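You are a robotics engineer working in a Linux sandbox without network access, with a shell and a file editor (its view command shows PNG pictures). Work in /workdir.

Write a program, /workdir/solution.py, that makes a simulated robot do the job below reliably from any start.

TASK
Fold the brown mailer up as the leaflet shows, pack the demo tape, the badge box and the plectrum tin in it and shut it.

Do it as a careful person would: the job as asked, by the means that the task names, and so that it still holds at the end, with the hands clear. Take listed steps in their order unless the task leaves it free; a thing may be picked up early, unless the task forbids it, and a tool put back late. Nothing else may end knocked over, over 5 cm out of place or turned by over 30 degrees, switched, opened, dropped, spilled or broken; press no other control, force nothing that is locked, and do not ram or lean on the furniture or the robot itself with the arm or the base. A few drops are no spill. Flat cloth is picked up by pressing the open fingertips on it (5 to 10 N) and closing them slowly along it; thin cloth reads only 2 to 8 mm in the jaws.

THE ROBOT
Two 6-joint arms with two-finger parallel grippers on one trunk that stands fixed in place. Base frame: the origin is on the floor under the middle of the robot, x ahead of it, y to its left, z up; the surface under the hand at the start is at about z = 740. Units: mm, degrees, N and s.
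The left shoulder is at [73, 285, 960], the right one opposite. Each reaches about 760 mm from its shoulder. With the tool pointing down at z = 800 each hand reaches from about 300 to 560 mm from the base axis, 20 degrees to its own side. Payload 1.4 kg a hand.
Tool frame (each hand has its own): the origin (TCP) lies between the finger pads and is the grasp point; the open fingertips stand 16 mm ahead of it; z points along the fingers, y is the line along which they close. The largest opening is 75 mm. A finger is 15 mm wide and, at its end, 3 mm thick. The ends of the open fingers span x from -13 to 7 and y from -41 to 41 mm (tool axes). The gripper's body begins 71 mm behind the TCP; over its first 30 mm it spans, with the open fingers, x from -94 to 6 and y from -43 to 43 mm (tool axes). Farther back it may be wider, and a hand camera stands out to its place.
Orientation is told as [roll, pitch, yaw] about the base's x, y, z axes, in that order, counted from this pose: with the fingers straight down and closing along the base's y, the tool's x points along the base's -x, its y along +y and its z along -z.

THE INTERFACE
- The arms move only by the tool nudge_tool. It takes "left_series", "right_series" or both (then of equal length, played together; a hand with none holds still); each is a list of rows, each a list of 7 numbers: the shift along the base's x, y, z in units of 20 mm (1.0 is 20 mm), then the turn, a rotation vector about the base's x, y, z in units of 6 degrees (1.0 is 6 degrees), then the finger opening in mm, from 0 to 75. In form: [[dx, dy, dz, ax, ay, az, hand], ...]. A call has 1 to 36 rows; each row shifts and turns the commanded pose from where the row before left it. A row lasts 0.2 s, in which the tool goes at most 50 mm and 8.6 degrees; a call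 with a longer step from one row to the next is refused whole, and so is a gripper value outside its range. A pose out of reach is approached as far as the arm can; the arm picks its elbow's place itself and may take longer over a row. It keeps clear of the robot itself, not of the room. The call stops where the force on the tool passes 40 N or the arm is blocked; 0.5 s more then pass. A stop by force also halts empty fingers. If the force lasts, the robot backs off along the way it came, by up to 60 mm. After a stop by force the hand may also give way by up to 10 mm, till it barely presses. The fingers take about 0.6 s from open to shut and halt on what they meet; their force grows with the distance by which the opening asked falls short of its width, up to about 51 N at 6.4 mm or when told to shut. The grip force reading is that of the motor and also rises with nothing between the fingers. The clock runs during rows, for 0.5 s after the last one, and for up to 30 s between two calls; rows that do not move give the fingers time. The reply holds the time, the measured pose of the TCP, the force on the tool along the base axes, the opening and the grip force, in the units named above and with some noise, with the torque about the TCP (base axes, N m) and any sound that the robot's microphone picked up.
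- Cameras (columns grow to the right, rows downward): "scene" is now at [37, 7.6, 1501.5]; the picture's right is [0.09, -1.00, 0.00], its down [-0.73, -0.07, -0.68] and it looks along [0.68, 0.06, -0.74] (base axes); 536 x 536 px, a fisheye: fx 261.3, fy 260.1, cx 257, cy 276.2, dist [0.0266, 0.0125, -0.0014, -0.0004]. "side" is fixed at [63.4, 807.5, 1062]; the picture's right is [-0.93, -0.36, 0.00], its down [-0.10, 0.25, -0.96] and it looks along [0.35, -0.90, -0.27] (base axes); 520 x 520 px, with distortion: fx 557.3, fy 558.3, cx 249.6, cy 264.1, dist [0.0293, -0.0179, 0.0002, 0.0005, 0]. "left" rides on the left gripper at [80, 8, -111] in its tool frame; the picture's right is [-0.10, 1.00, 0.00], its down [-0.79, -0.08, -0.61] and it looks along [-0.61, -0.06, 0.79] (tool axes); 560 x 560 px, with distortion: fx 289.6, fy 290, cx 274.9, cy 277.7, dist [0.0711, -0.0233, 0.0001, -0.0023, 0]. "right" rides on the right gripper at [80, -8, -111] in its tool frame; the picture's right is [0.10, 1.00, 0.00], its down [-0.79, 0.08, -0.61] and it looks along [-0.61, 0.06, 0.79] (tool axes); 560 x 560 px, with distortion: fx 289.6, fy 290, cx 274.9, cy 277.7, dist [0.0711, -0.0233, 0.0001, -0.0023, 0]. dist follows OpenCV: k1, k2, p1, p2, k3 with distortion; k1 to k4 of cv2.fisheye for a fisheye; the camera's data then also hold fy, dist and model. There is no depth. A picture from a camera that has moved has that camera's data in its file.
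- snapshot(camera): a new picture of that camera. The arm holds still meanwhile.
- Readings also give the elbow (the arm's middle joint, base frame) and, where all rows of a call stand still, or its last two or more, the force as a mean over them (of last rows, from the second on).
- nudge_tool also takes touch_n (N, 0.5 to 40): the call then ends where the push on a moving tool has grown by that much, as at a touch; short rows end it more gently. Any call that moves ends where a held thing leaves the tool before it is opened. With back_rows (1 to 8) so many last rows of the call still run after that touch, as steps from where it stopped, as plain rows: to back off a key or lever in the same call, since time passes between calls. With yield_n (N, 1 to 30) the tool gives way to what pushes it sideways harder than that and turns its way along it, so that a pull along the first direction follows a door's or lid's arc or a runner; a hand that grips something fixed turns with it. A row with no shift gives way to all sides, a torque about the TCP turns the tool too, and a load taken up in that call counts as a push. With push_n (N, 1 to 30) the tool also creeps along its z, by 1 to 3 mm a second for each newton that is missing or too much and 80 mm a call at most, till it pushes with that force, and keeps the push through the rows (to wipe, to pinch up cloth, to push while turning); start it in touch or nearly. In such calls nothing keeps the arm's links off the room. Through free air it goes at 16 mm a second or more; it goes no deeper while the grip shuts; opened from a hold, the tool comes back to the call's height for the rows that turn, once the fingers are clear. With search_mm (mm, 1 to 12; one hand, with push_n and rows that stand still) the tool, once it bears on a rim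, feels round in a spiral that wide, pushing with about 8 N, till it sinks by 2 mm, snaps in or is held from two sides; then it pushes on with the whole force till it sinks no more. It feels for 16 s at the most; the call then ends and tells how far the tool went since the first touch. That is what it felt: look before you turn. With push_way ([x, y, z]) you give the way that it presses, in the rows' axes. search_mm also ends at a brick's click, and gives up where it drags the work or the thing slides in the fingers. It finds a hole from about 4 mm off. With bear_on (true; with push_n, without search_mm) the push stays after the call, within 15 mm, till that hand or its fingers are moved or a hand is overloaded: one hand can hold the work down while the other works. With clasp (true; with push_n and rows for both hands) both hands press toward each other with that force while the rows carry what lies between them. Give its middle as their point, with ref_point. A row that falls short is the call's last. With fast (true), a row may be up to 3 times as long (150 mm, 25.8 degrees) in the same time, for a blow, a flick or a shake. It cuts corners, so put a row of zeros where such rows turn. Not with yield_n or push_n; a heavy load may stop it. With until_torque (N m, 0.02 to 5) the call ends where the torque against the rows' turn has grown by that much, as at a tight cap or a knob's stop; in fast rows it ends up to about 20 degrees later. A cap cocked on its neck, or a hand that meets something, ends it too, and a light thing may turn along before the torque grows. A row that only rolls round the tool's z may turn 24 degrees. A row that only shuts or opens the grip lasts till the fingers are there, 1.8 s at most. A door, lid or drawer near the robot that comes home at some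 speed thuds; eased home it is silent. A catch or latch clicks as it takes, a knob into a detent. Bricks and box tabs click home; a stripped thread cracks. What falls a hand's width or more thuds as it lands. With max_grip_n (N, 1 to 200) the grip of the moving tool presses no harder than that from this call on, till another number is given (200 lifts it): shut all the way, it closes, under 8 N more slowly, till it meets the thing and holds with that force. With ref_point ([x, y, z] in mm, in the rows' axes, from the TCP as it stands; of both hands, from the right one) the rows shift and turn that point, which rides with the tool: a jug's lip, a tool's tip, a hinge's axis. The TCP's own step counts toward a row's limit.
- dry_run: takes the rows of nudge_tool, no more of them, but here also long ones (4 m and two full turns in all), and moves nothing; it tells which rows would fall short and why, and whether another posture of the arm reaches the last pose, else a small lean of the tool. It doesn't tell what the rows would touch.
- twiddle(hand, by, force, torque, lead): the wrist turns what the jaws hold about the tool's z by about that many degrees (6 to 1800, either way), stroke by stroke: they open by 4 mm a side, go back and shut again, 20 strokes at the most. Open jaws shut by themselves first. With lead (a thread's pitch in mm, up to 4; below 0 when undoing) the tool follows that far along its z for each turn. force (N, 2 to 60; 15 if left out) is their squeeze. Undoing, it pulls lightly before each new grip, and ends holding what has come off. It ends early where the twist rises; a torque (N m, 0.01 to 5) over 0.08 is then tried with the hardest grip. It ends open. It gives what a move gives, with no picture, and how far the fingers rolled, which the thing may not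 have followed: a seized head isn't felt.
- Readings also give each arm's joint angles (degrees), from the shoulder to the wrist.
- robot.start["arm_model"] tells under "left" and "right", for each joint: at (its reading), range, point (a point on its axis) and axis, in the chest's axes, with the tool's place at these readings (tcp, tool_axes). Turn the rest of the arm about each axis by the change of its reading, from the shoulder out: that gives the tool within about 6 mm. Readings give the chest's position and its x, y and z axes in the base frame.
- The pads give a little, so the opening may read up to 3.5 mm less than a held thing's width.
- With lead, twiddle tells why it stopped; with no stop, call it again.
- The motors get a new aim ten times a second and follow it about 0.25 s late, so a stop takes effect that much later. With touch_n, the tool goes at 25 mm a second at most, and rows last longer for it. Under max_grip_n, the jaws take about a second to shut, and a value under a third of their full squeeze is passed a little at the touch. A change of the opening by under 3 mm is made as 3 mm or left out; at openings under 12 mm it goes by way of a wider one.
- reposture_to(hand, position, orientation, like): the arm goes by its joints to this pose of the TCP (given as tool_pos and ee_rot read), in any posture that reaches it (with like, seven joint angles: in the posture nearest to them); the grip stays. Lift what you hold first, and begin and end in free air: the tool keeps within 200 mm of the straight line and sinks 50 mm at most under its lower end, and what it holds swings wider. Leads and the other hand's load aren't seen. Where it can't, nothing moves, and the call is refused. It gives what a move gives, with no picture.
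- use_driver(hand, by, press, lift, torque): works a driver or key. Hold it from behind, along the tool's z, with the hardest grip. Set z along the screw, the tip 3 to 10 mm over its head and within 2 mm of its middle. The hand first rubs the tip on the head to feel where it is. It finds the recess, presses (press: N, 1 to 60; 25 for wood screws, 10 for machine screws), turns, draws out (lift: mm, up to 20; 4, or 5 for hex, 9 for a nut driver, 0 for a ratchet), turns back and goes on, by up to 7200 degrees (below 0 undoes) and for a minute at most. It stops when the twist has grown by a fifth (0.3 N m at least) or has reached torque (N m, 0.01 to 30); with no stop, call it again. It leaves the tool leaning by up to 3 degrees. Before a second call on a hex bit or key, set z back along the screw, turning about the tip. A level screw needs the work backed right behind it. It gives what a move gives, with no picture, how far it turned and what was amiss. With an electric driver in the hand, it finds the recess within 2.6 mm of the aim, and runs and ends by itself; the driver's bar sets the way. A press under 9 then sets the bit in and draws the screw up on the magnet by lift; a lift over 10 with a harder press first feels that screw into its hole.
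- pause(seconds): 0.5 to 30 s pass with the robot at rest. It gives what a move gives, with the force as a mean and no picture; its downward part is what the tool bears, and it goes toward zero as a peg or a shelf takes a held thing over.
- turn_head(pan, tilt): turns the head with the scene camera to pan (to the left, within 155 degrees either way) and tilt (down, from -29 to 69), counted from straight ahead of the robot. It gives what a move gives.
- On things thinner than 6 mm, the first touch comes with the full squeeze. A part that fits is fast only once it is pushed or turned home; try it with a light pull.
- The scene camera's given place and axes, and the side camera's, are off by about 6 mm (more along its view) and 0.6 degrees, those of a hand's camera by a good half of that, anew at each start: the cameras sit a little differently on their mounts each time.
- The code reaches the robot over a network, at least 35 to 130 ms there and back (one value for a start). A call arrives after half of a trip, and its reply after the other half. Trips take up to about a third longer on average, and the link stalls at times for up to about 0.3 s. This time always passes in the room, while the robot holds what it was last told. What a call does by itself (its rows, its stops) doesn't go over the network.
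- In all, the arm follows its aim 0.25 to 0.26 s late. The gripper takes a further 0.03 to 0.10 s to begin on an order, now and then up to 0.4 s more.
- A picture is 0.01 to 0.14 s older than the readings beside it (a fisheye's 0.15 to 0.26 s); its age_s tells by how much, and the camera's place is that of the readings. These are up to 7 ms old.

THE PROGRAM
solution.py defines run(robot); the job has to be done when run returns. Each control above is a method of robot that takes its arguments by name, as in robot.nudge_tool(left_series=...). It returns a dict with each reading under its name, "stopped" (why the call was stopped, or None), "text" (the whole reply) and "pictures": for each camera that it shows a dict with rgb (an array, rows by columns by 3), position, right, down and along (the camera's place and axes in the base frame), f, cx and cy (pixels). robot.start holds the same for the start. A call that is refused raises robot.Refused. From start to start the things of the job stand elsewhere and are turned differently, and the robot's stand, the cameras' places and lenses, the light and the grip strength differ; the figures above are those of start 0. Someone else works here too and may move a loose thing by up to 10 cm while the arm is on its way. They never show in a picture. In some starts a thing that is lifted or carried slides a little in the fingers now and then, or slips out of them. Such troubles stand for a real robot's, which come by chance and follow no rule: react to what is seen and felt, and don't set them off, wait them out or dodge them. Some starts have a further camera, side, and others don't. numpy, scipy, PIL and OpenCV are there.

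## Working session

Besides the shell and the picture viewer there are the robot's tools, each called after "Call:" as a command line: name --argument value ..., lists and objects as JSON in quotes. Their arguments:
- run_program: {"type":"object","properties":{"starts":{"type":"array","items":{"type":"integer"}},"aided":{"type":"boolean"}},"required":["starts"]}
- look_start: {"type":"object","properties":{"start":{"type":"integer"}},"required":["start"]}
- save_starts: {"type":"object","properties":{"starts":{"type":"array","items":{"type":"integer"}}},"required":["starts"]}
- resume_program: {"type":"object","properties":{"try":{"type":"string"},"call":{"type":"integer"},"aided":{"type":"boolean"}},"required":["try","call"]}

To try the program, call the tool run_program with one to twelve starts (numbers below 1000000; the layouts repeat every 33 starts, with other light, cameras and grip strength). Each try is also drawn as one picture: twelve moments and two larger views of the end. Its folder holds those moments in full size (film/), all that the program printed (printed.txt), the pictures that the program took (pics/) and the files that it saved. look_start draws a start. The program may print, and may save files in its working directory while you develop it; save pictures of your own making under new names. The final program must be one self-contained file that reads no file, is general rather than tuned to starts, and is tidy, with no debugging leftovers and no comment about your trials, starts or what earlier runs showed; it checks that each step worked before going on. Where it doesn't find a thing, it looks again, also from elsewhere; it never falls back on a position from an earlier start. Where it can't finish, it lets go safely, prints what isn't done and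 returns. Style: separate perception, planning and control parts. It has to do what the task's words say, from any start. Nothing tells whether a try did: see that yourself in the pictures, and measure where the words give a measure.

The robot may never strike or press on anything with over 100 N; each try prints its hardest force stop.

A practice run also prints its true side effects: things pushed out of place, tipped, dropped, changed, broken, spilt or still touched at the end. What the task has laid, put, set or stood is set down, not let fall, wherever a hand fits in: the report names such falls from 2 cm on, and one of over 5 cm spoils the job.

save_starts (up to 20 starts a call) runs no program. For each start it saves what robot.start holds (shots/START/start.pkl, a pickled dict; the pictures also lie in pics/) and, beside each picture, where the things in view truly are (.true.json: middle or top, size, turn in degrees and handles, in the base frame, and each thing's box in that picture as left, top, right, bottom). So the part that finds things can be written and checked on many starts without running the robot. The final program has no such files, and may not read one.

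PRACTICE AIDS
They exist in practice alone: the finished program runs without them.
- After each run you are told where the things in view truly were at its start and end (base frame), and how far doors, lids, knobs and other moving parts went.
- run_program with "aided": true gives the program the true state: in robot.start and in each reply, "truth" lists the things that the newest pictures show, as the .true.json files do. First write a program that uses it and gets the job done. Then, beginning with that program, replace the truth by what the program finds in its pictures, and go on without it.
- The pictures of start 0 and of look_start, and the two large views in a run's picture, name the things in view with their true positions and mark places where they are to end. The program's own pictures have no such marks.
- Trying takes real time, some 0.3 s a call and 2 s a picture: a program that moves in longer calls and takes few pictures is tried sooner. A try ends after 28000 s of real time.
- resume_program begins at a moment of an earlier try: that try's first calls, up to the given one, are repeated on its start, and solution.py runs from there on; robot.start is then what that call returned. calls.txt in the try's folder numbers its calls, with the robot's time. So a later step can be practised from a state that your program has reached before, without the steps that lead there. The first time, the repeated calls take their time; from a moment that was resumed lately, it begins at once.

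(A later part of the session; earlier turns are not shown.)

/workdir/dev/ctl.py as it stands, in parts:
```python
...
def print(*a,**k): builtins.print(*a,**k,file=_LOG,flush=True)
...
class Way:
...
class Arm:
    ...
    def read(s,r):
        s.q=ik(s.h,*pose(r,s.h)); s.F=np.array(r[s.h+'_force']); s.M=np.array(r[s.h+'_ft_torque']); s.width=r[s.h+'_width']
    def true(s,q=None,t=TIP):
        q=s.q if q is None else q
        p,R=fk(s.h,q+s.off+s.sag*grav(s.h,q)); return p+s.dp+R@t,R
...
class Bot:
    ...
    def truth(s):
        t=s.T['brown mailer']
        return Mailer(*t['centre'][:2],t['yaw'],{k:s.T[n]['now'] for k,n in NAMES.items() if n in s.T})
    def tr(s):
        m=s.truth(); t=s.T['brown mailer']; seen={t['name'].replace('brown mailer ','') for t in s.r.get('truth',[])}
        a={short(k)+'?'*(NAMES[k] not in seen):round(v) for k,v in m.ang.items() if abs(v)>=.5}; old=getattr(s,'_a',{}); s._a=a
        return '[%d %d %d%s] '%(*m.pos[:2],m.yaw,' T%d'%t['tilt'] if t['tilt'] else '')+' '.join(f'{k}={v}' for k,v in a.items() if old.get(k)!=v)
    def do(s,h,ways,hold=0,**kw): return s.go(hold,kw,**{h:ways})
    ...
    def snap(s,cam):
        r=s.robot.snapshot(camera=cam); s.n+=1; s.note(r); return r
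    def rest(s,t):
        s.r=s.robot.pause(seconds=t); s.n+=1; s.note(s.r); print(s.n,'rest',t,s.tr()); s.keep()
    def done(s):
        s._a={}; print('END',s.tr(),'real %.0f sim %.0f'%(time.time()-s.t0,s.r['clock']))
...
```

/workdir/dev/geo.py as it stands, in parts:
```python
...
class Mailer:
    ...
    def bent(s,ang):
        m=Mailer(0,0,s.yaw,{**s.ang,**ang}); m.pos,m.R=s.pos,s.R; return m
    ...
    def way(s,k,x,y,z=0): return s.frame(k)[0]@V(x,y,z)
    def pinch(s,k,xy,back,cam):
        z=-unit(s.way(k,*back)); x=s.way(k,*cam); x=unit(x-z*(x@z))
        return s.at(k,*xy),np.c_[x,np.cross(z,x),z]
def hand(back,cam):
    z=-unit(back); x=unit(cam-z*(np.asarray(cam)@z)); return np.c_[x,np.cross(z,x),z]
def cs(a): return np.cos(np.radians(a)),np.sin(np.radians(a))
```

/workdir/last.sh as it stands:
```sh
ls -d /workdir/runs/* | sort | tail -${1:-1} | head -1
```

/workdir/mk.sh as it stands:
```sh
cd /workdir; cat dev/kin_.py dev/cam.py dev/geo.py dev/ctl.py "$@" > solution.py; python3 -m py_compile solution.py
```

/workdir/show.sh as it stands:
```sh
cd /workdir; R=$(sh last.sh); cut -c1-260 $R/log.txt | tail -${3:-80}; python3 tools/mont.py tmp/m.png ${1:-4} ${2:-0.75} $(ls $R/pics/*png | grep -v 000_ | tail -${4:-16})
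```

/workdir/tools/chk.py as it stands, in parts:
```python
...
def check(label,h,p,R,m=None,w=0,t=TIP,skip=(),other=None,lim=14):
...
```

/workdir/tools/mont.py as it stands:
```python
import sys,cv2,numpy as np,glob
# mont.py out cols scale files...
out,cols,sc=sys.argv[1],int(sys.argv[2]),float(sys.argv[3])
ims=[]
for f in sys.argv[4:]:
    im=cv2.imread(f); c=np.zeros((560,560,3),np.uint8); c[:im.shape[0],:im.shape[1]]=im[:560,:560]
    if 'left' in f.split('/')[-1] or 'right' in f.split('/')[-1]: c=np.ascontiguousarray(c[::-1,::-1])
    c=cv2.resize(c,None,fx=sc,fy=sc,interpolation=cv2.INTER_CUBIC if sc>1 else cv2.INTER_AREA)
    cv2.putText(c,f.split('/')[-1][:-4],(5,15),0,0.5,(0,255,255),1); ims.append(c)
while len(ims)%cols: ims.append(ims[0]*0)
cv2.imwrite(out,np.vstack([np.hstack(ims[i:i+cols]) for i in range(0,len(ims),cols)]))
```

```bash
cd /workdir; cat dev/kin_.py dev/cam.py; cat tools/chk.py tools/common.py; cat tmp/p5.py; cat dev/flat.py; cat tmp/a.py
```

```text
import numpy as np
from scipy.spatial.transform import Rotation as Rot
R0=np.diag([-1.,1,-1])
def Rx(a): return Rot.from_euler('x',a,degrees=True).as_matrix()
def Ry(a): return Rot.from_euler('y',a,degrees=True).as_matrix()
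def Rz(a): return Rot.from_euler('z',a,degrees=True).as_matrix()
SG={'left':1,'right':-1}
LIM=np.array([[-148,173],[-88,118],[2,175],[-88,88],[2,178],[-118,118]],float)
def fk(h,q,all=False):
    s=SG[h]
    R=Rz(-s*q[0]); p=np.array([60,300*s,960.])+R@[20,0,0]; P=[p]
    R=R@Ry(q[1]); p=p+R@[0,0,264]; P.append(p)
    R=R@Ry(q[2]); p=p+R@[-60,0,245]; P.append(p)
    R=R@Ry(q[3]); p=p+R@[0,0,74]; P.append(p)
    R=R@Rx(-s*q[4])@Ry(q[5])@Rx(90*s)
    p=p+R@[44,0,166.3]
    return (p,R,P) if all else (p,R)
def ik(h,p,R):
    s=SG[h]
    W=p-R@[44,0,166.3]
    d=W[:2]-[60,300*s]; a=np.degrees(np.arctan2(d[1],d[0])); r=np.hypot(*d)-20
    L=Rz(-a)@R; z=L[:,2]
    pitch=np.degrees(np.arctan2(z[0],z[2]))%360
    q5=np.degrees(np.arctan2(np.hypot(z[0],z[2]),-s*z[1]))
    M=(Ry(pitch)@Rx(-s*q5)).T@L@Rx(-90*s)
    q6=np.degrees(np.arctan2(M[0,2],M[0,0]))
    x=r-74*np.sin(np.radians(pitch)); y=W[2]-960-74*np.cos(np.radians(pitch))
    l1=264;l2=np.hypot(60,245); c=(x*x+y*y-l1*l1-l2*l2)/(2*l1*l2)
    if abs(c)>1: return None
    e=np.arccos(c)
    q2=np.degrees(np.arctan2(x,y)-np.arctan2(l2*np.sin(e),l1+l2*np.cos(e)))
    q3=np.degrees(e+np.arctan2(60,245))
    return np.array([-s*a,q2,q3,pitch-q2-q3,q5,q6])
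def margin(h,p,R):
    q=ik(h,np.array(p,float),R)
    if q is None: return -99
    return min((q-LIM[:,0]).min(),(LIM[:,1]-q).min(), q[2]-14)
import cv2
class Cam:
    def __init__(s,pic):
        s.rgb=pic['rgb']; s.p=np.array(pic['position'],float)
        M=np.array([pic['right'],pic['down'],pic['along']],float).T
        u,_,v=np.linalg.svd(M); s.R=u@v
        s.f=np.array([pic['f'],pic.get('fy',pic['f'])]); s.c=np.array([pic['cx'],pic['cy']])
        s.d=np.array(pic.get('dist',np.zeros(5)),float); s.fish=pic.get('model')=='fisheye'
    def project(s,P):
        X=(np.asarray(P,float)-s.p)@s.R
        z=X[...,2]
        if s.fish:
            r=np.hypot(X[...,0],X[...,1])+1e-9; t=np.arctan2(r,z); t2=t*t; k=s.d
            m=t*(1+t2*(k[0]+t2*(k[1]+t2*(k[2]+t2*k[3]))))/r
            uv=X[...,:2]*m[...,None]
        else:
            zz=np.maximum(z,1e-3); x=X[...,0]/zz; y=X[...,1]/zz; r2=x*x+y*y; k=s.d
            bad=(r2>2.6)|(z<1); r2=np.minimum(r2,2.6)
            m=1+r2*(k[0]+r2*(k[1]+r2*k[4]))
            uv=np.stack([x*m+2*k[2]*x*y+k[3]*(r2+2*x*x),y*m+k[2]*(r2+2*y*y)+2*k[3]*x*y],-1)
            uv[bad]=-9
        return uv*s.f+s.c
    def ray(s,uv):
        uv=np.asarray(uv,float).reshape(-1,1,2); K=np.array([[s.f[0],0,s.c[0]],[0,s.f[1],s.c[1]],[0,0,1]])
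        n=(cv2.fisheye.undistortPoints(uv,K,s.d[:4]) if s.fish else cv2.undistortPoints(uv,K,s.d)).reshape(-1,2)
        d=np.c_[n,np.ones(len(n))]@s.R.T
        return d/np.linalg.norm(d,axis=1)[:,None]
    def onplane(s,uv,z):
        d=s.ray(uv); return s.p+d*((z-s.p[2])/d[:,2])[:,None]
    def sample(s,P,img=None):
        uv=s.project(P).astype(np.float32)
        return cv2.remap(s.rgb if img is None else img,uv[...,0],uv[...,1],cv2.INTER_CUBIC)
exec(open('/workdir/tools/common.py').read()); exec(open('/workdir/dev/geo.py').read())
from scipy.spatial import cKDTree
np.set_printoptions(precision=0,suppress=True,linewidth=200)
TIP=V(0,0,16)
def _box(lo,hi,d=7):
    ax=[np.linspace(a,b,int((b-a)/d)+2) for a,b in zip(lo,hi)]; G=np.stack(np.meshgrid(*ax,indexing='ij'),-1).reshape(-1,3)
    return G[(np.isclose(G,lo)|np.isclose(G,hi)).any(1)]
def _cyl(a,b,r,d=10):
    a,b=V(*a),V(*b); z=unit(b-a); x=unit(np.cross(z,[.3,.5,.8])); y=np.cross(z,x)
    t=np.linspace(0,2*np.pi,int(6.3*r/d)+1); ring=r*(np.outer(np.cos(t),x)+np.outer(np.sin(t),y))
    return np.concatenate([a+(b-a)*u+ring for u in np.linspace(0,1,int(np.linalg.norm(b-a)/d)+2)]+[a+ring/2,b+ring/2])
_F=[]
for z in np.arange(16,-59,-3.):
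    x0=np.interp(-z,[-16,28,42,48],[-6,-50,-75,-95]); t=3+(16-z)*21/66
    for x in np.linspace(x0,6,int((6-x0)/4)+2): _F+=[(x,0,z),(x,t*np.interp(x,[-95,-40,6],[.5,1,1]),z)]
_F=np.array(_F)
_B=np.concatenate([_box((-97,-47,-85),(8,47,-58)),_box((-94,-20,-112),(-72,20,-85)),_cyl((-44,0,-85),(-44,0,-195),30)])
_C=np.concatenate([_box((73,-20,-137),(103,20,-107)),_cyl((-14,0,-124),(75,0,-124),7,6)])
def cloud(h,p,R,w=0,t=TIP):
    p=p-R@t; q=ik(h,p,R)
    out={'fing':np.r_[_F+[0,w/2,0],_F*[1,-1,1]-[0,w/2,0]]@R.T+p,'body':_B@R.T+p,'cam':_C@R.T+p}
    if q is not None:
        P=fk(h,q,True)[2]; a=Rz(-SG[h]*q[0])@Ry(q[1]+q[2]+q[3])@[-1,0,0]
        out['wrist']=np.r_[_cyl(P[3]+35*a,P[3]+100*a,35),_cyl(P[2],P[3],35)]; out['arm']=_cyl(P[1],P[2],42,16)
    return out,q
def pdist(m,k,P):
    R,p=m.frame(k); L=(P-p)@R; poly=np.array(PANELS[k][3],float); a=poly; e=np.roll(poly,-1,0)-a
    d=L[:,None,:2]-a; u=np.clip((d*e).sum(-1)/(e*e).sum(-1),0,1); dist=np.linalg.norm(d-u[...,None]*e,axis=-1).min(1)
    cr=((a[:,1]>L[:,None,1])!=((a+e)[:,1]>L[:,None,1]))&(L[:,None,0]<a[:,0]+e[:,0]*d[...,1]/(e[:,1]+1e-12))
    dist[cr.sum(1)%2==1]=0
    return np.hypot(dist,L[:,2]).min()-1.35
def check(label,h,p,R,m=None,w=0,t=TIP,skip=(),other=None,lim=14):
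    c,q=cloud(h,p,R,w,t); s=f'{label:>10} {h[0]} mg{margin(h,p-R@t,R):4.0f} q{q} '
    for n,P in c.items():
        z=P[:,2].min()-740
        if z<lim and n!='fing': s+=f' {n}-table:{z:.0f}'
        pl=np.linalg.norm(np.maximum(np.c_[P[:,0]-172,abs(P[:,1])-400,P[:,2]-850],0),axis=1).min()
        if pl<25: s+=f' {n}-platf:{pl:.0f}'
        if m:
            for k in PANELS:
                if n=='fing' and k in skip: continue
                d=pdist(m,k,P)
                if d<lim: s+=f' {n}-{k if isinstance(k,str) else k[0]+"+-"[k[1]<0]}:{d:.0f}'
        if other is not None:
            for n2,P2 in other.items():
                d=cKDTree(P2).query(P)[0].min()
                if d<25: s+=f' {n}/{n2}:{d:.0f}'
    print(s); return c
def draw(scenes,f='/workdir/tmp/m.png',S=.8):
    cols=[]
    for m,cl in scenes:
        col=[]
        for A in (V(0,-1,0,-1,0,0),V(0,-1,0,0,0,-1),V(1,0,0,0,0,-1)):
            A=A.reshape(2,3); im=np.full((300,380,3),255,np.uint8); o=m.pos+[0,0,110]
            px=lambda P:np.int32((P-o)@A.T*S*.7+[190,150])
            for c,colr in zip(cl,((200,0,0),(0,0,200))):
                for P in c.values():
                    u=px(P); u=u[(u>=0).all(1)&(u<[380,300]).all(1)]; im[u[:,1],u[:,0]]=colr
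            for k in PANELS: cv2.polylines(im,[px(np.array([m.at(k,*v) for v in PANELS[k][3]]))],True,(0,140,0),1)
            col.append(im)
        cols.append(np.vstack(col))
    save(f,np.hstack(cols))
import pickle,json,sys,glob
exec(open('/workdir/dev/kin_.py').read()); exec(open('/workdir/dev/cam.py').read())
np.set_printoptions(precision=2,suppress=True,linewidth=200)
def loadpic(f):
    d=json.load(open(f[:-4]+'.json')); d['rgb']=cv2.imread(f)[:,:,::-1].copy(); return d
def truth(s):
    T={}
    for c in ['scene','left','right','side']:
        try:
            for t in json.load(open(f'/workdir/shots/{s}/pics/000_{c}.true.json'))['things']: T[t['name']]=t
        except FileNotFoundError: pass
    return T
def save(f,im): cv2.imwrite(f,np.ascontiguousarray(im[:,:,::-1]) if im.ndim==3 else im)
exec(open('/workdir/tools/chk.py').read())
base={'front':87,'back':89}
for s in (1,-1): base.update({('fear',s):90,('bear',s):90,('outer',s):90,('top',s):90,('inner',s):90})
m0=Mailer(388,0,-90,base)
def tool(m,s,t,f): c,n=cs(f); return hand(m.way('base',s*cs(t)[1],-n*cs(t)[0],c*cs(t)[0]),m.way('base',0,-1))
for t,f in ((60,20),(60,40),(55,45),(65,50)):
    H=check(f'notch{t},{f}','right',m0.at('base',89,-30,69),tool(m0,1,t,f),m0.bent({'lid':25}),w=14,skip=(('top',1),('outer',1),('inner',1),('fear',1)))
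s=-1
def R0_(lam,psi): c,n=cs(psi); m=m0.bent({'lid':lam}); return hand(m.way('lid',s*n,c),m.way('lid',s*c,-n))
check('raise0','left',m0.at('base',s*170,140,100),R0_(0,65),m0.bent({'lid':-45}))
check('raise1','left',m0.at('base',s*98,140,100),R0_(0,65),m0.bent({'lid':-45}))
check('raise2','left',m0.bent({'lid':25}).at('lid',s*98,200,-5),R0_(10,65),m0.bent({'lid':25}),other=H)
for lam in (-10,5,15):
  m=m0.bent({'lid':lam})
  for x,n,w,a in ((125,-10,62,0),(95,50,62,70),(40,17,18,160)):
    check(f'{lam} {a}','left',m.at('lid',s*x,186,n-w/2),R0_(lam,65),m.bent({('wing',s):a}),w=w,other=H,skip=(('wing',s),'lid'))
for cam in (1,-1):
  for lean in (0,20):
    c,n=cs(lean); print(cam,lean,[round(margin('left',(lambda p,R:p-R@TIP-k*R[:,2])(*P),P[1])) for l,a,k in ((5,0,50),(5,0,0),(0,45,0),(-15,80,0),(-30,105,0),(-40,120,0)) for P in [m0.bent({'lid':l,'flap':a}).pinch('flap',(-20,272),(-n,c),(cam,0))]],
     [round(margin('left',m0.at('base',-20,y,z)-R@TIP,R)) for y,z,t in ((45,230,0),(45,200,0),(-8,137,5),(-17,95,20),(-30,75,20)) for R in [hand(m0.way('base',-n,-cs(t)[1]*c,cs(t)[0]*c),m0.way('base',cam,0))]])
from scipy.optimize import least_squares
HALF=[(0,-119.7),(6.7,-122.6),(9.5,-129.5),(86.3,-129.5),(87.5,-128),(114.3,-125.8),(139.5,-112),(139.5,-64.3),(135.8,-60.3),(88,-60.3),(88,-58),(164,-58),(164.5,-54.2),(242.5,-51),(242.5,-41),(244.5,-38.5),(244.5,-21),(242.5,-19),(242.5,19),(244.5,21),(244.5,38.5),(242.5,41),(242.5,51),(164.5,54.2),(164,58),(88,58),(88,60.3),(135.8,60.3),(139.5,64.3),(139.5,112),(114.3,126),(87.5,128.5),(86,130.5),(79,131),(79,133.8),(90,135.5),(100,139),(111,146),(122.5,155.8),(133.8,168.8),(142.6,180.5),(142.6,212),(81.3,232.5),(80.5,240),(75.2,240.5),(75,282.5),(70,297),(60,303),(52,304.2),(0,304.2)]
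POLY=np.array(HALF+[(-x,y) for x,y in HALF[::-1]][1:-1],float)
def _samples():
    pts=[];nrm=[]
    for a,b in zip(POLY,np.roll(POLY,-1,0)):
        L=np.linalg.norm(b-a)
        if L<9: continue
        for t in np.arange(3,L-2,4):
            p=a+(b-a)*t/L
            if 85<abs(p[0])<142 and 54<abs(p[1])<61: continue
            if abs(p[0])<100 and 125<p[1]<140: continue
            pts.append(p); d=(b-a)/L; nrm.append([d[1],-d[0]])
    return np.array(pts),np.array(nrm)
PTS,NRM=_samples()
def fitcam(c,B,o,keep=None,ranges=(25,20,12,6,3,3)):
    pts,nrm=(PTS,NRM) if keep is None else (PTS[keep(PTS)],NRM[keep(PTS)])
    im=cv2.GaussianBlur(c.rgb.astype(np.float32),(0,0),0.6)
    br=(im[...,0]-im[...,2])/(im.sum(-1)+60); lum=im.mean(-1)
    dark=0.5*np.percentile(lum,80)
    p0,Rr=c.p.copy(),c.R.copy()
    x=np.zeros(6)
    def setp(x): c.p=p0+x[:3]; c.R=Rot.from_rotvec(x[3:]/57.3).as_matrix()@Rr
    W=lambda q,z=0: np.concatenate([q,np.zeros(q.shape[:-1]+(1,))+z],-1)@B.T+o
    for rng in ranges:
        uv0=c.project(W(pts)); n=c.project(W(pts+nrm[:,::-1]*[1,-1]))-uv0; n=n[:,::-1]*[1,-1]; n/=np.linalg.norm(n,axis=1)[:,None]+1e-9
        n*=np.sign((n*(c.project(W(pts+nrm))-uv0)).sum(1))[:,None]
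        t=np.arange(-rng-4,rng+4.1,0.5)
        uv=(uv0[:,None]+n[:,None]*t[None,:,None]).astype(np.float32)
        v=cv2.remap(br,uv[...,0],uv[...,1],1); l=cv2.remap(lum,uv[...,0],uv[...,1],1)
        g=v[:,:-4]-v[:,4:]; g=np.where((l[:,:-4]>dark)&(np.roll(l,-12,1)[:,:-4]>dark),g,0); k=g.argmax(1); i=np.arange(len(k))
        ok=(g.max(1)>0.015)&(uv.min((1,2))>2)&(uv.max((1,2))<558)
        kk=np.clip(k,1,g.shape[1]-2); a,b_,d=g[i,kk-1],g[i,kk],g[i,kk+1]; sub=np.clip((a-d)/(2*(a-2*b_+d)-1e-9),-.5,.5)
        e=(uv[i,k+2]+n*sub[:,None]*.5)[ok]
        def res(x):
            setp(x)
            return np.r_[((c.project(W(pts[ok]))-e)*n[ok]).sum(1),x[:3]/10,x[3:]/5]
        r=least_squares(res,x,loss='cauchy',f_scale=max(rng/8,.5)); x=r.x; setp(x)
    g=abs(r.fun[:-6])<1.2; c.obs=(pts[ok][g],n[ok][g],e[g])
    return x,int((abs(r.fun[:-6])<1).sum()),int(ok.sum())
def truepose(b,h,B,o,keep=None):
    r=b.snap(h); c=Cam(r['pictures'][h]); p0,R0_=c.p.copy(),c.R.copy()
    x,n,m=fitcam(c,B,o+[0,0,2.7],keep)
    p,R=b.pose(h); D=c.R@R0_.T
    return c.p+D@(p-p0),D@R,n,m
exec(open('tools/common.py').read()); exec(open('dev/flat.py').read())
np.set_printoptions(precision=1,suppress=True,linewidth=200,formatter={'float':'{:5.2f}'.format})
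def grav(h,q):
    p,R,P=fk(h,q,True); s=SG[h]; W=P[3]
    coms=[(P[0]+P[1])/2,(P[1]+P[2])/2,(P[2]+P[3])/2,W+R@[0,0,70]]; ms=[1.4,1.0,0.5,1.0]
    n=Rz(-s*q[0])@[0,1,0]; a5=Rz(-s*q[0])@Ry(q[1]+q[2]+q[3])@[-s,0,0]
    t=[0]
    for j in range(3): t.append(sum(np.cross(coms[k]-P[j],[0,0,-9.81*ms[k]])@n for k in range(j,4))/1000)
    t.append(np.cross(coms[3]-W,[0,0,-9.81])@a5/1000); t.append(0)
    return np.array(t)
def jac(h,q):
    p,R=fk(h,q); J=np.zeros((6,6))
    for j in range(6):
        d=np.zeros(6); d[j]=1e-3; p2,R2=fk(h,q+d); J[:3,j]=(p2-p)/1000/np.radians(1e-3); J[3:,j]=Rot.from_matrix(R2@R.T).as_rotvec()/np.radians(1e-3)
    return J
TAU=[];DQ=[];DIR=[];G=[]
for f in sorted(glob.glob('runs/010*/rec.pkl')):
  rec=pickle.load(open(f,'rb'))
  for h in SG:
    D=[]
    for e in rec:
        if e['h']!=h: continue
        m=e['m'];r=e['r'];B=Rz(m['yaw']); o=np.array([*m['centre'][:2],742.7])
        c=Cam(e['pic']); p0,R0_=c.p.copy(),c.R.copy()
        x,n,k=fitcam(c,B,o,ranges=(35,25,20,12,6,3,3))
        p=np.array(r[h+'_tool_pos']);R=Rot.from_euler('xyz',r[h+'_ee_rot'],degrees=True).as_matrix()@R0
        q=ik(h,p,R); qc=ik(h,*e['cmd']); q0=ik(h,*e['c0'])
        D.append((c,q,np.clip((qc-q0)/2,-1,1),grav(h,q),R.T@(p0-p),R.T@R0_,c.p.copy(),c.R.copy()))
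        TAU.append(jac(h,q).T@np.r_[r[h+'_force'],r[h+'_ft_torque']]); DQ.append(qc-q); DIR.append(qc-q0); G.append(grav(h,q))
    qm=np.mean([d[1] for d in D],0)
    def place(x,d,dq=0):
        c,q,dr,g,cp,cR=d[:6]
        p,R=fk(h,q+x[:6]-x[6:12]*dr+np.r_[0,x[12:16],0]*g+x[25:31]*(q-qm)/57.3+x[31:37]*((q-qm)/57.3)**2+dq)
        c.p=p+R@(cp+x[16:19]); c.R=R@Rot.from_rotvec(x[19:22]/57.3).as_matrix()@cR
        return p,R
    def res(x):
        out=[x[:6]/3,x[6:12]/1,x[12:16]/.5,x[16:19]/3,x[19:22]/.3,x[22:25]/.3,x[25:37]/2]
        for d in D:
            place(x,d); c=d[0]; P,n,e=c.obs
            Wp=np.c_[P,0*P[:,0]]@(B@Rz(x[24])).T+o+[x[22],x[23],0]
            out.append(((c.project(Wp[::3])-e[::3])*n[::3]).sum(1)/2)
        return np.concatenate(out)
    r=least_squares(res,np.zeros(37),loss='soft_l1'); x=r.x
    print(f,h,'rms px',2*r.fun[37:].std()); print(' off',x[:6],'back',x[6:12],'\n sag',x[12:16],'cam',x[16:22],'blank',x[22:25],'\n gain',x[25:31],'quad',x[31:])
TAU,DQ,DIR,G=map(np.array,(TAU,DQ,DIR,G))
for j in range(6):
    k=abs(DIR[:,j])>3; s=np.sign(DIR[k,j])
    a=np.linalg.lstsq(np.c_[s,s*0+1,s*abs(G[k,j])],DQ[k,j],rcond=None)[0]
    print(j,'kp',np.polyfit(np.radians(DQ[:,j]),TAU[:,j],1),'corr',np.corrcoef(DQ[:,j],TAU[:,j])[0,1].round(2),'lag',(DQ[k,j]*s).mean().round(2),(DQ[k,j]*s).std().round(2),a)
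```

View /workdir/start0/pics/000_scene.png

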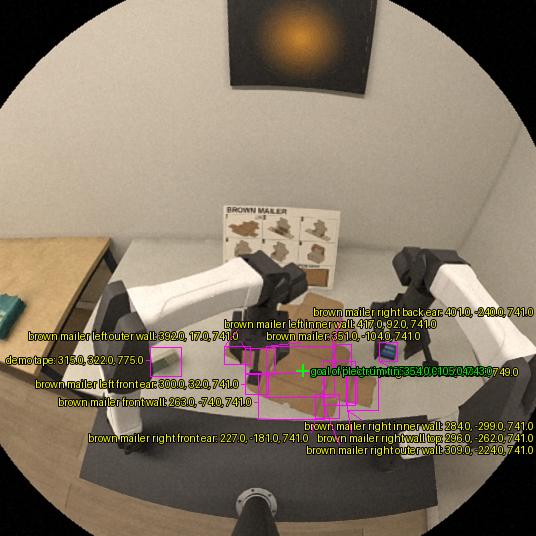

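```bash
cd /workdir; cat >> dev/st.py <<'EOF'
def side_tool(m,s,t,f): c,n=cs(f); return hand(m.way('base',s*cs(t)[1],-n*cs(t)[0],c*cs(t)[0]),m.way('base',0,-1))
def notch(b,s,y=-20,force=12):
    m=b.truth(); h=HAND[-s]; R=side_tool(m,s,55,45); p=m.at('base',s*89,y,69)
    b.do(h,[Way(p-60*R[:,2],R,14,free=True),Way(p-14*R[:,2],R),Way(p+2*UP,R,step=5),Way(p,R,F=-force*UP,n=3)],1)
def unnotch(b,s):
    h=HAND[-s]; p,R=b.arm[h].true(b.arm[h].goal); return [Way(p,R,n=2),Way(p-60*R[:,2],R)]
def lid_tool(m,s,lam,psi=68): c,n=cs(psi); m=m.bent({'lid':lam}); return hand(m.way('lid',s*n,c),m.way('lid',s*c,-n))
def raise_lid(b,s,top=25):
    m=b.truth(); h=HAND[-s]; R=lid_tool(m,s,0)
    b.do(h,[Way(m.at('base',s*180,140,130),R,0,free=True),Way(m.at('base',s*170,140,100),R),Way(m.at('base',s*98,140,100),R)],1)
    def at(a,f): mm=m.bent({'lid':a}); return Way(mm.at('lid',s*98,192,-5),lid_tool(m,s,max(a,0)*.4),F=f*mm.way('lid',0,0,1),n=2)
    b.do(h,[at(-45,.5),at(-30,1.5),at(-15,2),at(0,2.5)],1)
    b.do(h,[at(12,2.5),at(top,2.5)],1)
    b.rest(2)
    b.do(h,[at(10,1),at(-5,0),at(-20,0)],1)
    p,R=b.arm[h].true(b.arm[h].goal)
    b.do(h,[Way(p+m.way('base',s*80,0),R)]); b.snap('scene'); print(b.tr())
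def wing(b,s):
    m=b.truth(); h=HAND[-s]; R=lid_tool(m,s,m.ang['lid']); pad=np.sign(R[:,1]@m.way('lid',0,0,1))
    def at(x,n,w=None,a=0,f=0,l=184,**k):
        return Way(m.at('lid',s*x,l,n),R,w,F=f*m.bent({('wing',s):a}).way(('wing',s),0,0,1),pad=pad,**k)
    b.do(h,[at(190,-15,62,free=True),at(125,-12)],1)
    b.do(h,[at(125,0,f=.5,n=2),at(122,23,a=25,f=1.5,n=2),at(112,44,a=50,f=2.5,n=2)],1)
    b.do(h,[at(95,50,a=70,f=3,n=2),at(80,45,a=88,f=3,n=2)],1)
    b.do(h,[at(55,36,42,a=120,f=3,n=4)],1)
    b.do(h,[at(40,17,20,a=150,f=3,n=4)],1)
    b.rest(3)
    b.do(h,[at(55,36,42,a=120,f=1,n=3),at(80,45,62,n=3),at(110,45),at(190,45)],1); b.snap(h); b.snap('scene'); print(b.tr())
EOF
cat > dev/e8.py <<'EOF'
def run(robot):
    b=Bot(robot)
    try: job(b)
    except Halt: b.snap('left'); b.snap('right'); b.snap('scene')
    b.done()
def job(b):
    b.snap('scene'); print(b.tr())
    notch(b,1); raise_lid(b,-1); wing(b,-1)
EOF
sh mk.sh dev/st.py dev/e8.py
```

```text
(no output)
```

Call:
resume_program --try "051_start31" --call 148 --aided true

```text
start 31: the program crashed; ended at 413 s after 10 calls; force stops 0; side effects: mo box right roll is still touched; picture: runs/052_start31/film.png
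truly, at the start (base frame, mm): brown mailer middle [425.0, -23.0, 741.0], turned -86.0 degrees; demo tape middle [535.0, 317.0, 775.0], turned -55.0 degrees; brown mailer inside top [429.0, -23.0, 743.0], turned -86.0 degrees; badge box middle [358.0, -341.0, 749.0], turned 90.0 degrees; plectrum tin middle [563.0, -209.0, 748.0], turned 96.0 degrees; brown mailer left front ear middle [326.0, 82.0, 741.0], turned to -0.0 degrees (shut 90.0, open 0.0); brown mailer left outer wall middle [416.0, 104.0, 741.0], turned to -0.0 degrees (shut 90.0, open 0.0); brown mailer left wall top middle [413.0, 144.0, 741.0], turned to 0.0 degrees (shut 90.0, open 0.0); brown mailer front wall middle [333.0, -30.0, 741.0], turned to -0.0 degrees (shut 90.0, open 0.0); brown mailer left inner wall middle [410.0, 183.0, 741.0], turned to 0.0 degrees (shut 90.0, open 0.0); brown mailer right front ear middle [342.0, -142.0, 741.0], turned to -0.0 degrees (shut 90.0, open 0.0); brown mailer right inner wall middle [441.0, -229.0, 741.0], turned to 0.0 degrees (shut 90.0, open 0.0); brown mailer right wall top middle [438.0, -190.0, 741.0], turned to 0.0 degrees (shut 90.0, open 0.0); brown mailer right outer wall middle [435.0, -150.0, 741.0], turned to -0.0 degrees (shut 90.0, open 0.0); brown mailer left back ear middle [508.0, 96.0, 741.0], turned to 0.0 degrees (shut 90.0, open 0.0); brown mailer back wall middle [518.0, -16.0, 741.0], turned to -0.0 degrees (shut 90.0, open 0.0)
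truly, at the end (base frame, mm): brown mailer middle [380.0, 7.0, 742.0], turned -83.0 degrees; demo tape middle [377.0, 469.0, 775.0], turned 21.0 degrees; brown mailer inside top [384.0, 7.0, 743.0], turned -83.0 degrees; badge box middle [341.0, -495.0, 749.0], turned -180.0 degrees; plectrum tin middle [445.0, -492.0, 748.0], turned 0.0 degrees; brown mailer right wall top middle [390.0, -80.0, 815.0], turned to 87.4 degrees (shut 90.0, open 0.0); brown mailer right front ear middle [359.0, -84.0, 777.0], turned to 89.5 degrees (shut 90.0, open 0.0); brown mailer right outer wall middle [391.0, -84.0, 778.0], turned to 89.6 degrees (shut 90.0, open 0.0); brown mailer right inner wall middle [390.0, -77.0, 779.0], turned to 92.1 degrees (shut 90.0, open 0.0); brown mailer left lid wing middle [425.0, 120.0, 869.0], turned to 1.4 degrees (shut 90.0, open 0.0); brown mailer right back ear middle [421.0, -76.0, 776.0], turned to 89.5 degrees (shut 90.0, open 0.0); brown mailer right lid wing middle [452.0, -92.0, 869.0], turned to -1.2 degrees (shut 90.0, open 0.0); brown mailer front wall middle [323.0, 0.0, 778.0], turned to 89.5 degrees (shut 90.0, open 0.0); brown mailer left wall top middle [369.0, 94.0, 815.0], turned to 81.3 degrees (shut 90.0, open 0.0); brown mailer left back ear middle [399.0, 97.0, 776.0], turned to 89.5 degrees (shut 90.0, open 0.0); brown mailer back wall middle [435.0, 14.0, 778.0], turned to 90.9 degrees (shut 90.0, open 0.0)
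truly, parts that move: brown mailer left front ear turns from 90 (shut) to 0 (open) degrees: -0 at the start, -0 to 90.3 on the way, 89.5 at the end; brown mailer left outer wall turns from 90 (shut) to 0 (open) degrees: -0 at the start, -0 to 90.3 on the way, 89.7 at the end; brown mailer left wall top turns from 90 (shut) to 0 (open) degrees: 0 at the start, -0.5 to 97.4 on the way, 81.3 at the end; brown mailer front wall turns from 90 (shut) to 0 (open) degrees: -0 at the start, -0 to 89.5 on the way, 89.5 at the end; brown mailer left inner wall turns from 90 (shut) to 0 (open) degrees: 0 at the start, 0 to 112.5 on the way, 98.1 at the end; brown mailer right front ear turns from 90 (shut) to 0 (open) degrees: -0 at the start, -0 to 90.4 on the way, 89.5 at the end; brown mailer right inner wall turns from 90 (shut) to 0 (open) degrees: 0 at the start, 0 to 105.8 on the way, 92.1 at the end; brown mailer right wall top turns from 90 (shut) to 0 (open) degrees: 0 at the start, -0.1 to 99.2 on the way, 87.4 at the end
Traceback (most recent call last):
  File "solution.py", line 462, in run
    try: job(b)
         ~~~^^^
  File "solution.py", line 467, in job
    notch(b,1); raise_lid(b,-1); wing(b,-1)
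                                 ~~~~^^^^^^
  File "solution.py", line 454, in wing
    b.do(h,[at(125,0,f=.5,n=2),at(122,23,a=25,f=1.5,n=2),at(112,44,a=50,f=2.5,n=2)],1)
            ~~^^^^^^^^^^^^^^^^
TypeError: wing.<locals>.at() got multiple values for argument 'n'
```

```bash
cd /workdir; sh show.sh 3 0.75; ls $(sh last.sh)
```

```text
resumed /workdir/runs/051_start31/state.pkl 148
[390 1 -88] front?=87 back?=89 lid?=-44 fear+=90 bear+?=90 outer+=90 top+=87 inner+=92 wing+=-1 fear-=90 bear-=90 outer-=90 top-=81 inner-=98 wing-=-1
150 r(91,-22,63) F(0,-0,11) e(0,-3,-6) r(-1,-1,-1) w14.3 [390 3 -89] front=89 back=89 lid=-43 bear+=90 fear-?=90 bear-?=90 outer-?=90 wing-?=-1  
151 l(-98,140,98) F(-0,2,-0) e(-0,-1,-2) r(-0,-0,0) w0.0 [389 3 -89] back?=89 bear-=90 top-?=81 inner-?=98 wing-=-1  
152 l(-92,67,133) F(-1,2,0) e(-1,-8,-3) r(-2,0,-0) w0.0 [384 6 -86 T1] lid=-7 top-=81 wing-=10  
153 l(-91,47,127) F(-2,3,1) e(-3,-10,-5) r(-3,0,0) w0.0 [380 7 -83] front?=89 lid=11 outer-=90  
154 rest 2 [380 7 -83] wing-=9
155 l(-85,102,127) F(-1,-2,-1) e(-1,-2,-3) r(0,0,-0) w0.0 [380 7 -83] front=90 lid=-5 outer-?=90 wing-=1  
156 l(-164,110,127) F(1,-2,0) e(-1,-3,-3) r(0,0,-0) w0.0 [380 7 -83] back=91 bear-?=90  
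[380 7 -83] 
158 l(-125,69,126) F(-0,2,-0) e(0,-2,-1) r(-0,-0,-0) w61.7 [380 7 -83] lid?=-5 bear-=90  
calls.txt
film
film.png
log.txt
pics
printed.txt
solution.py
state.pkl
```

```bash
cd /workdir; python3 - <<'EOF'
s=open('dev/st.py').read()
s=s.replace("def at(x,n,w=None,a=0,f=0,l=184,**k):\n        return Way(m.at('lid',s*x,l,n)","def at(x,z,w=None,a=0,f=0,l=184,**k):\n        return Way(m.at('lid',s*x,l,z)")
open('dev/st.py','w').write(s)
EOF
cat > dev/e8.py <<'EOF'
def run(robot):
    b=Bot(robot)
    try: job(b)
    except Halt: b.snap('left'); b.snap('right'); b.snap('scene')
    b.done()
def job(b):
    b.snap('scene'); print(b.tr())
    wing(b,-1)
EOF
sh mk.sh dev/st.py dev/e8.py; tail -12 runs/052_start31/calls.txt | cut -c1-100
```

```text
147 387.9 s snapshot
148 391.7 s nudge_tool
149 391.7 s snapshot
150 396.1 s nudge_tool
151 401.3 s nudge_tool
152 403.7 s nudge_tool
153 405.2 s nudge_tool
154 407.8 s pause
155 409.8 s nudge_tool
156 411.0 s nudge_tool
157 411.1 s snapshot
158 412.8 s nudge_tool
```

Call:
resume_program --try "052_start31" --call 156 --aided true

```text
start 31: the program ran to its end; ended at 426 s after 10 calls; force stops 0; side effects: mo box right roll is still touched; picture: runs/053_start31/film.png
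truly, at the start (base frame, mm): brown mailer middle [425.0, -23.0, 741.0], turned -86.0 degrees; demo tape middle [535.0, 317.0, 775.0], turned -55.0 degrees; brown mailer inside top [429.0, -23.0, 743.0], turned -86.0 degrees; badge box middle [358.0, -341.0, 749.0], turned 90.0 degrees; plectrum tin middle [563.0, -209.0, 748.0], turned 96.0 degrees; brown mailer left front ear middle [326.0, 82.0, 741.0], turned to -0.0 degrees (shut 90.0, open 0.0); brown mailer left outer wall middle [416.0, 104.0, 741.0], turned to -0.0 degrees (shut 90.0, open 0.0); brown mailer left wall top middle [413.0, 144.0, 741.0], turned to 0.0 degrees (shut 90.0, open 0.0); brown mailer front wall middle [333.0, -30.0, 741.0], turned to -0.0 degrees (shut 90.0, open 0.0); brown mailer left inner wall middle [410.0, 183.0, 741.0], turned to 0.0 degrees (shut 90.0, open 0.0); brown mailer right front ear middle [342.0, -142.0, 741.0], turned to -0.0 degrees (shut 90.0, open 0.0); brown mailer right inner wall middle [441.0, -229.0, 741.0], turned to 0.0 degrees (shut 90.0, open 0.0); brown mailer right wall top middle [438.0, -190.0, 741.0], turned to 0.0 degrees (shut 90.0, open 0.0); brown mailer right outer wall middle [435.0, -150.0, 741.0], turned to -0.0 degrees (shut 90.0, open 0.0); brown mailer left back ear middle [508.0, 96.0, 741.0], turned to 0.0 degrees (shut 90.0, open 0.0); brown mailer back wall middle [518.0, -16.0, 741.0], turned to -0.0 degrees (shut 90.0, open 0.0)
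truly, at the end (base frame, mm): brown mailer middle [350.0, 10.0, 744.0], turned -66.0 degrees; demo tape middle [377.0, 469.0, 775.0], turned 21.0 degrees; brown mailer inside top [353.0, 12.0, 746.0], turned -66.0 degrees; badge box middle [341.0, -495.0, 749.0], turned -180.0 degrees; plectrum tin middle [445.0, -492.0, 748.0], turned 0.0 degrees; brown mailer right wall top middle [387.0, -72.0, 815.0], turned to 87.5 degrees (shut 90.0, open 0.0); brown mailer right front ear middle [357.0, -84.0, 777.0], turned to 89.5 degrees (shut 90.0, open 0.0); brown mailer right outer wall middle [388.0, -74.0, 778.0], turned to 89.6 degrees (shut 90.0, open 0.0); brown mailer right inner wall middle [385.0, -68.0, 779.0], turned to 91.9 degrees (shut 90.0, open 0.0); brown mailer left lid wing middle [361.0, 127.0, 875.0], turned to 1.4 degrees (shut 90.0, open 0.0); brown mailer right lid wing middle [449.0, -67.0, 868.0], turned to -1.1 degrees (shut 90.0, open 0.0); brown mailer front wall middle [298.0, -14.0, 780.0], turned to 89.5 degrees (shut 90.0, open 0.0); brown mailer back wall middle [401.0, 32.0, 781.0], turned to 90.9 degrees (shut 90.0, open 0.0); brown mailer lid middle [405.0, 30.0, 872.0], turned to -4.6 degrees (shut 90.0, open 0.0); brown mailer left wall top middle [315.0, 88.0, 820.0], turned to 81.3 degrees (shut 90.0, open 0.0); brown mailer left outer wall middle [313.0, 92.0, 784.0], turned to 89.7 degrees (shut 90.0, open 0.0)
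truly, parts that move: brown mailer left front ear turns from 90 (shut) to 0 (open) degrees: -0 at the start, -0 to 89.5 on the way, 89.5 at the end; brown mailer left outer wall turns from 90 (shut) to 0 (open) degrees: -0 at the start, -0 to 89.7 on the way, 89.7 at the end; brown mailer left wall top turns from 90 (shut) to 0 (open) degrees: 0 at the start, 0 to 81.3 on the way, 81.3 at the end; brown mailer front wall turns from 90 (shut) to 0 (open) degrees: -0 at the start, -0 to 89.5 on the way, 89.5 at the end; brown mailer left inner wall turns from 90 (shut) to 0 (open) degrees: 0 at the start, 0 to 98.1 on the way, 98 at the end; brown mailer right front ear turns from 90 (shut) to 0 (open) degrees: -0 at the start, -0 to 90 on the way, 89.5 at the end; brown mailer right inner wall turns from 90 (shut) to 0 (open) degrees: 0 at the start, 0 to 92.1 on the way, 91.9 at the end; brown mailer right wall top turns from 90 (shut) to 0 (open) degrees: 0 at the start, 0 to 87.5 on the way, 87.5 at the end
```

```bash
cd /workdir; sh show.sh 3 0.75
```

```text
resumed /workdir/runs/052_start31/state.pkl 156
[380 7 -83] front=90 back=91 lid=-5 fear+=90 bear+?=90 outer+=90 top+=87 inner+=92 wing+=-1 fear-?=90 bear-=90 outer-?=90 top-=81 inner-?=98 wing-=1
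158 l(-125,69,126) F(0,1,-0) e(0,-2,-1) r(-0,0,0) w61.7 [380 7 -83]   
159 l(-98,49,132) F(-1,3,-1) e(-0,-5,2) r(-1,-0,-0) w61.7 [360 11 -72 T3] back?=91 lid=10 outer-=90 wing-=5  
160 l(-59,54,134) F(-1,-1,1) e(4,1,3) r(1,-1,-1) w61.7 [356 11 -70 T3] lid=7 top+=88 outer-?=90 wing-=2  
161 l(-33,61,131) F(1,1,1) e(3,5,2) r(2,-1,-0) w41.9 [356 11 -70 T3] back=91 lid=2 bear-?=90  
162 l(-13,83,130) F(-1,-2,0) e(3,12,1) r(3,-1,1) w19.8 [356 11 -69 T3] lid=-4 wing-=1  
163 rest 3 [356 10 -69 T2] 
164 l(-167,93,126) F(0,0,-0) e(-4,-3,-5) r(-0,0,-0) w62.3 [350 10 -66 T2] lid=-5 bear-=90  
[350 10 -66 T2] 
END [350 10 -66 T2] front=90 back=91 lid=-5 fear+=90 bear+?=90 outer+=90 top+=88 inner+=92 wing+=-1 fear-?=90 bear-=90 outer-?=90 top-=81 inner-?=98 wing-=1 real 25 sim 426
```

View /workdir/tmp/m.png

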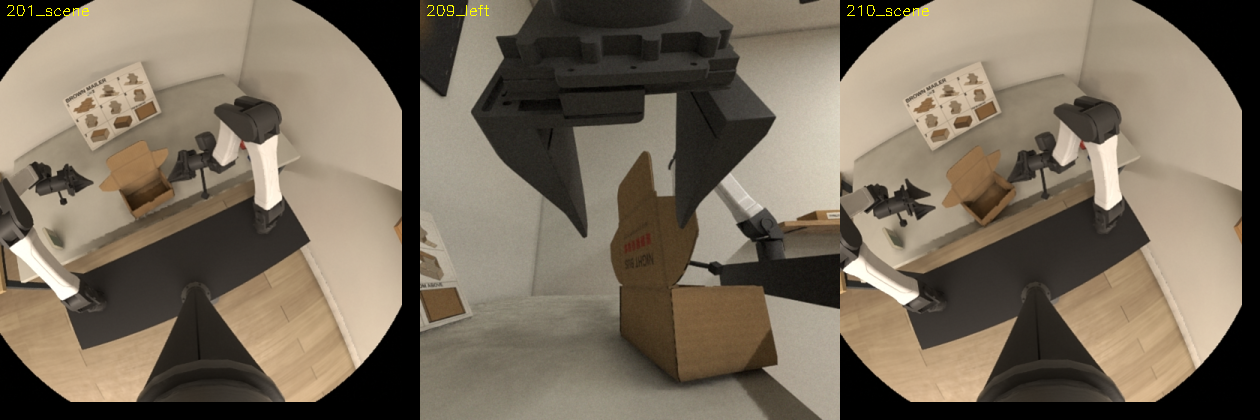

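```bash
cd /workdir; cat > tmp/p6.py <<'EOF'
exec(open('/workdir/tools/chk.py').read())
base={'front':89,'back':90}
for s in (1,-1): base.update({('fear',s):90,('bear',s):90,('outer',s):90,('top',s):90,('inner',s):90})
m0=Mailer(388,0,-90,base)
s=-1
def R0_(lam,psi): c,n=cs(psi); m=m0.bent({'lid':lam}); return hand(m.way('lid',s*n,c),m.way('lid',s*c,-n))
for cam,lean,x0 in ((1,0,0),(1,15,10),(-1,20,0),(-1,45,0),(-1,45,20),(-1,55,10)):
    c,n=cs(lean); print('cam',cam,lean,x0)
    p,R=m0.pinch('front',(-s*x0,-106.5),(-s*n,-c),(s*cam,0))
    H=check('hold','right',p,R,m0.bent({'lid':25}),w=3,skip=('front',))
    for lam,x,z,w,a in ((10,112,44,62,50),(8,80,45,62,88),(0,40,17,18,160)):
        m=m0.bent({'lid':lam})
        check(f'{lam} {a}','left',m.at('lid',s*x,184,z-w/2),R0_(0,68),m.bent({('wing',s):a}),w=w,other=H,skip=(('wing',s),'lid'))
        check('h','right',p,R,m.bent({('wing',s):a}),w=3,skip=('front',))
EOF
python3 tmp/p6.py | grep -v "^ *h r.*\] $"
```

```text
cam 1 0 0
      hold r mg -16 q[ 44.  31. 105.  42.  91. 134.]  body-flap:12 wrist-flap:-1
     10 50 l mg  21 q[  6.  28. 112.  27.  23. -75.] 
         h r mg -16 q[ 44.  31. 105.  42.  91. 134.]  wrist-flap:-1
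      8 88 l mg  22 q[ 11.  27. 115.  15.  24. -64.] 
         h r mg -16 q[ 44.  31. 105.  42.  91. 134.]  wrist-flap:0
     0 160 l mg  25 q[ 16.  29. 112.   5.  27. -53.]  fing-flap:-0 body-flap:3
cam 1 15 10
      hold r mg -10 q[ 37.  26. 120.  24.  79. 128.]  fing-fear+:11 fing-outer+:10 fing-top+:8 fing-inner+:9 wrist-flap:-0
     10 50 l mg  21 q[  6.  28. 112.  27.  23. -75.] 
         h r mg -10 q[ 37.  26. 120.  24.  79. 128.]  fing-fear+:11 fing-outer+:10 fing-top+:8 fing-inner+:9 wrist-flap:-1
      8 88 l mg  22 q[ 11.  27. 115.  15.  24. -64.] 
         h r mg -10 q[ 37.  26. 120.  24.  79. 128.]  fing-fear+:11 fing-outer+:10 fing-top+:8 fing-inner+:9 wrist-flap:0
     0 160 l mg  25 q[ 16.  29. 112.   5.  27. -53.]  fing-flap:-0 body-flap:3
         h r mg -10 q[ 37.  26. 120.  24.  79. 128.]  fing-fear+:11 fing-outer+:10 fing-top+:8 fing-inner+:9
cam -1 20 0
      hold r mg  60 q[ 46.  31. 106.  28.  77. -42.]  body-flap:12 wrist-flap:-0
     10 50 l mg  21 q[  6.  28. 112.  27.  23. -75.] 
         h r mg  60 q[ 46.  31. 106.  28.  77. -42.]  wrist-flap:0
      8 88 l mg  22 q[ 11.  27. 115.  15.  24. -64.]  fing/body:22
         h r mg  60 q[ 46.  31. 106.  28.  77. -42.]  wrist-flap:1
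     0 160 l mg  25 q[ 16.  29. 112.   5.  27. -53.]  fing-flap:-0 fing/wrist:17 body-flap:3 body/wrist:10
cam -1 45 0
      hold r mg  47 q[ 37.  24. 128.  -3.  56. -44.]  body-flap:12 wrist-flap:-1
     10 50 l mg  21 q[  6.  28. 112.  27.  23. -75.] 
         h r mg  47 q[ 37.  24. 128.  -3.  56. -44.]  wrist-flap:-1
      8 88 l mg  22 q[ 11.  27. 115.  15.  24. -64.] 
         h r mg  47 q[ 37.  24. 128.  -3.  56. -44.]  wrist-flap:-0
     0 160 l mg  25 q[ 16.  29. 112.   5.  27. -53.]  fing-flap:-0 body-flap:3
cam -1 45 20
      hold r mg  45 q[ 34.  22. 130.  -2.  55. -46.]  body-flap:12 wrist-flap:-0
     10 50 l mg  21 q[  6.  28. 112.  27.  23. -75.] 
         h r mg  45 q[ 34.  22. 130.  -2.  55. -46.]  wrist-flap:-0
      8 88 l mg  22 q[ 11.  27. 115.  15.  24. -64.] 
         h r mg  45 q[ 34.  22. 130.  -2.  55. -46.]  wrist-flap:1
     0 160 l mg  25 q[ 16.  29. 112.   5.  27. -53.]  fing-flap:-0 body-flap:3
cam -1 55 10
      hold r mg  40 q[ 32.  25. 135. -17.  46. -43.]  body-front:12 body-flap:13 body-top+:14 body-inner+:14 wrist-flap:2
     10 50 l mg  21 q[  6.  28. 112.  27.  23. -75.] 
         h r mg  40 q[ 32.  25. 135. -17.  46. -43.]  body-front:12 body-top+:14 body-inner+:14 wrist-flap:6
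      8 88 l mg  22 q[ 11.  27. 115.  15.  24. -64.] 
         h r mg  40 q[ 32.  25. 135. -17.  46. -43.]  body-front:12 body-top+:14 body-inner+:14 wrist-flap:10
     0 160 l mg  25 q[ 16.  29. 112.   5.  27. -53.]  fing-flap:-0 body-flap:3
         h r mg  40 q[ 32.  25. 135. -17.  46. -43.]  body-front:12 body-top+:14 body-inner+:14
```

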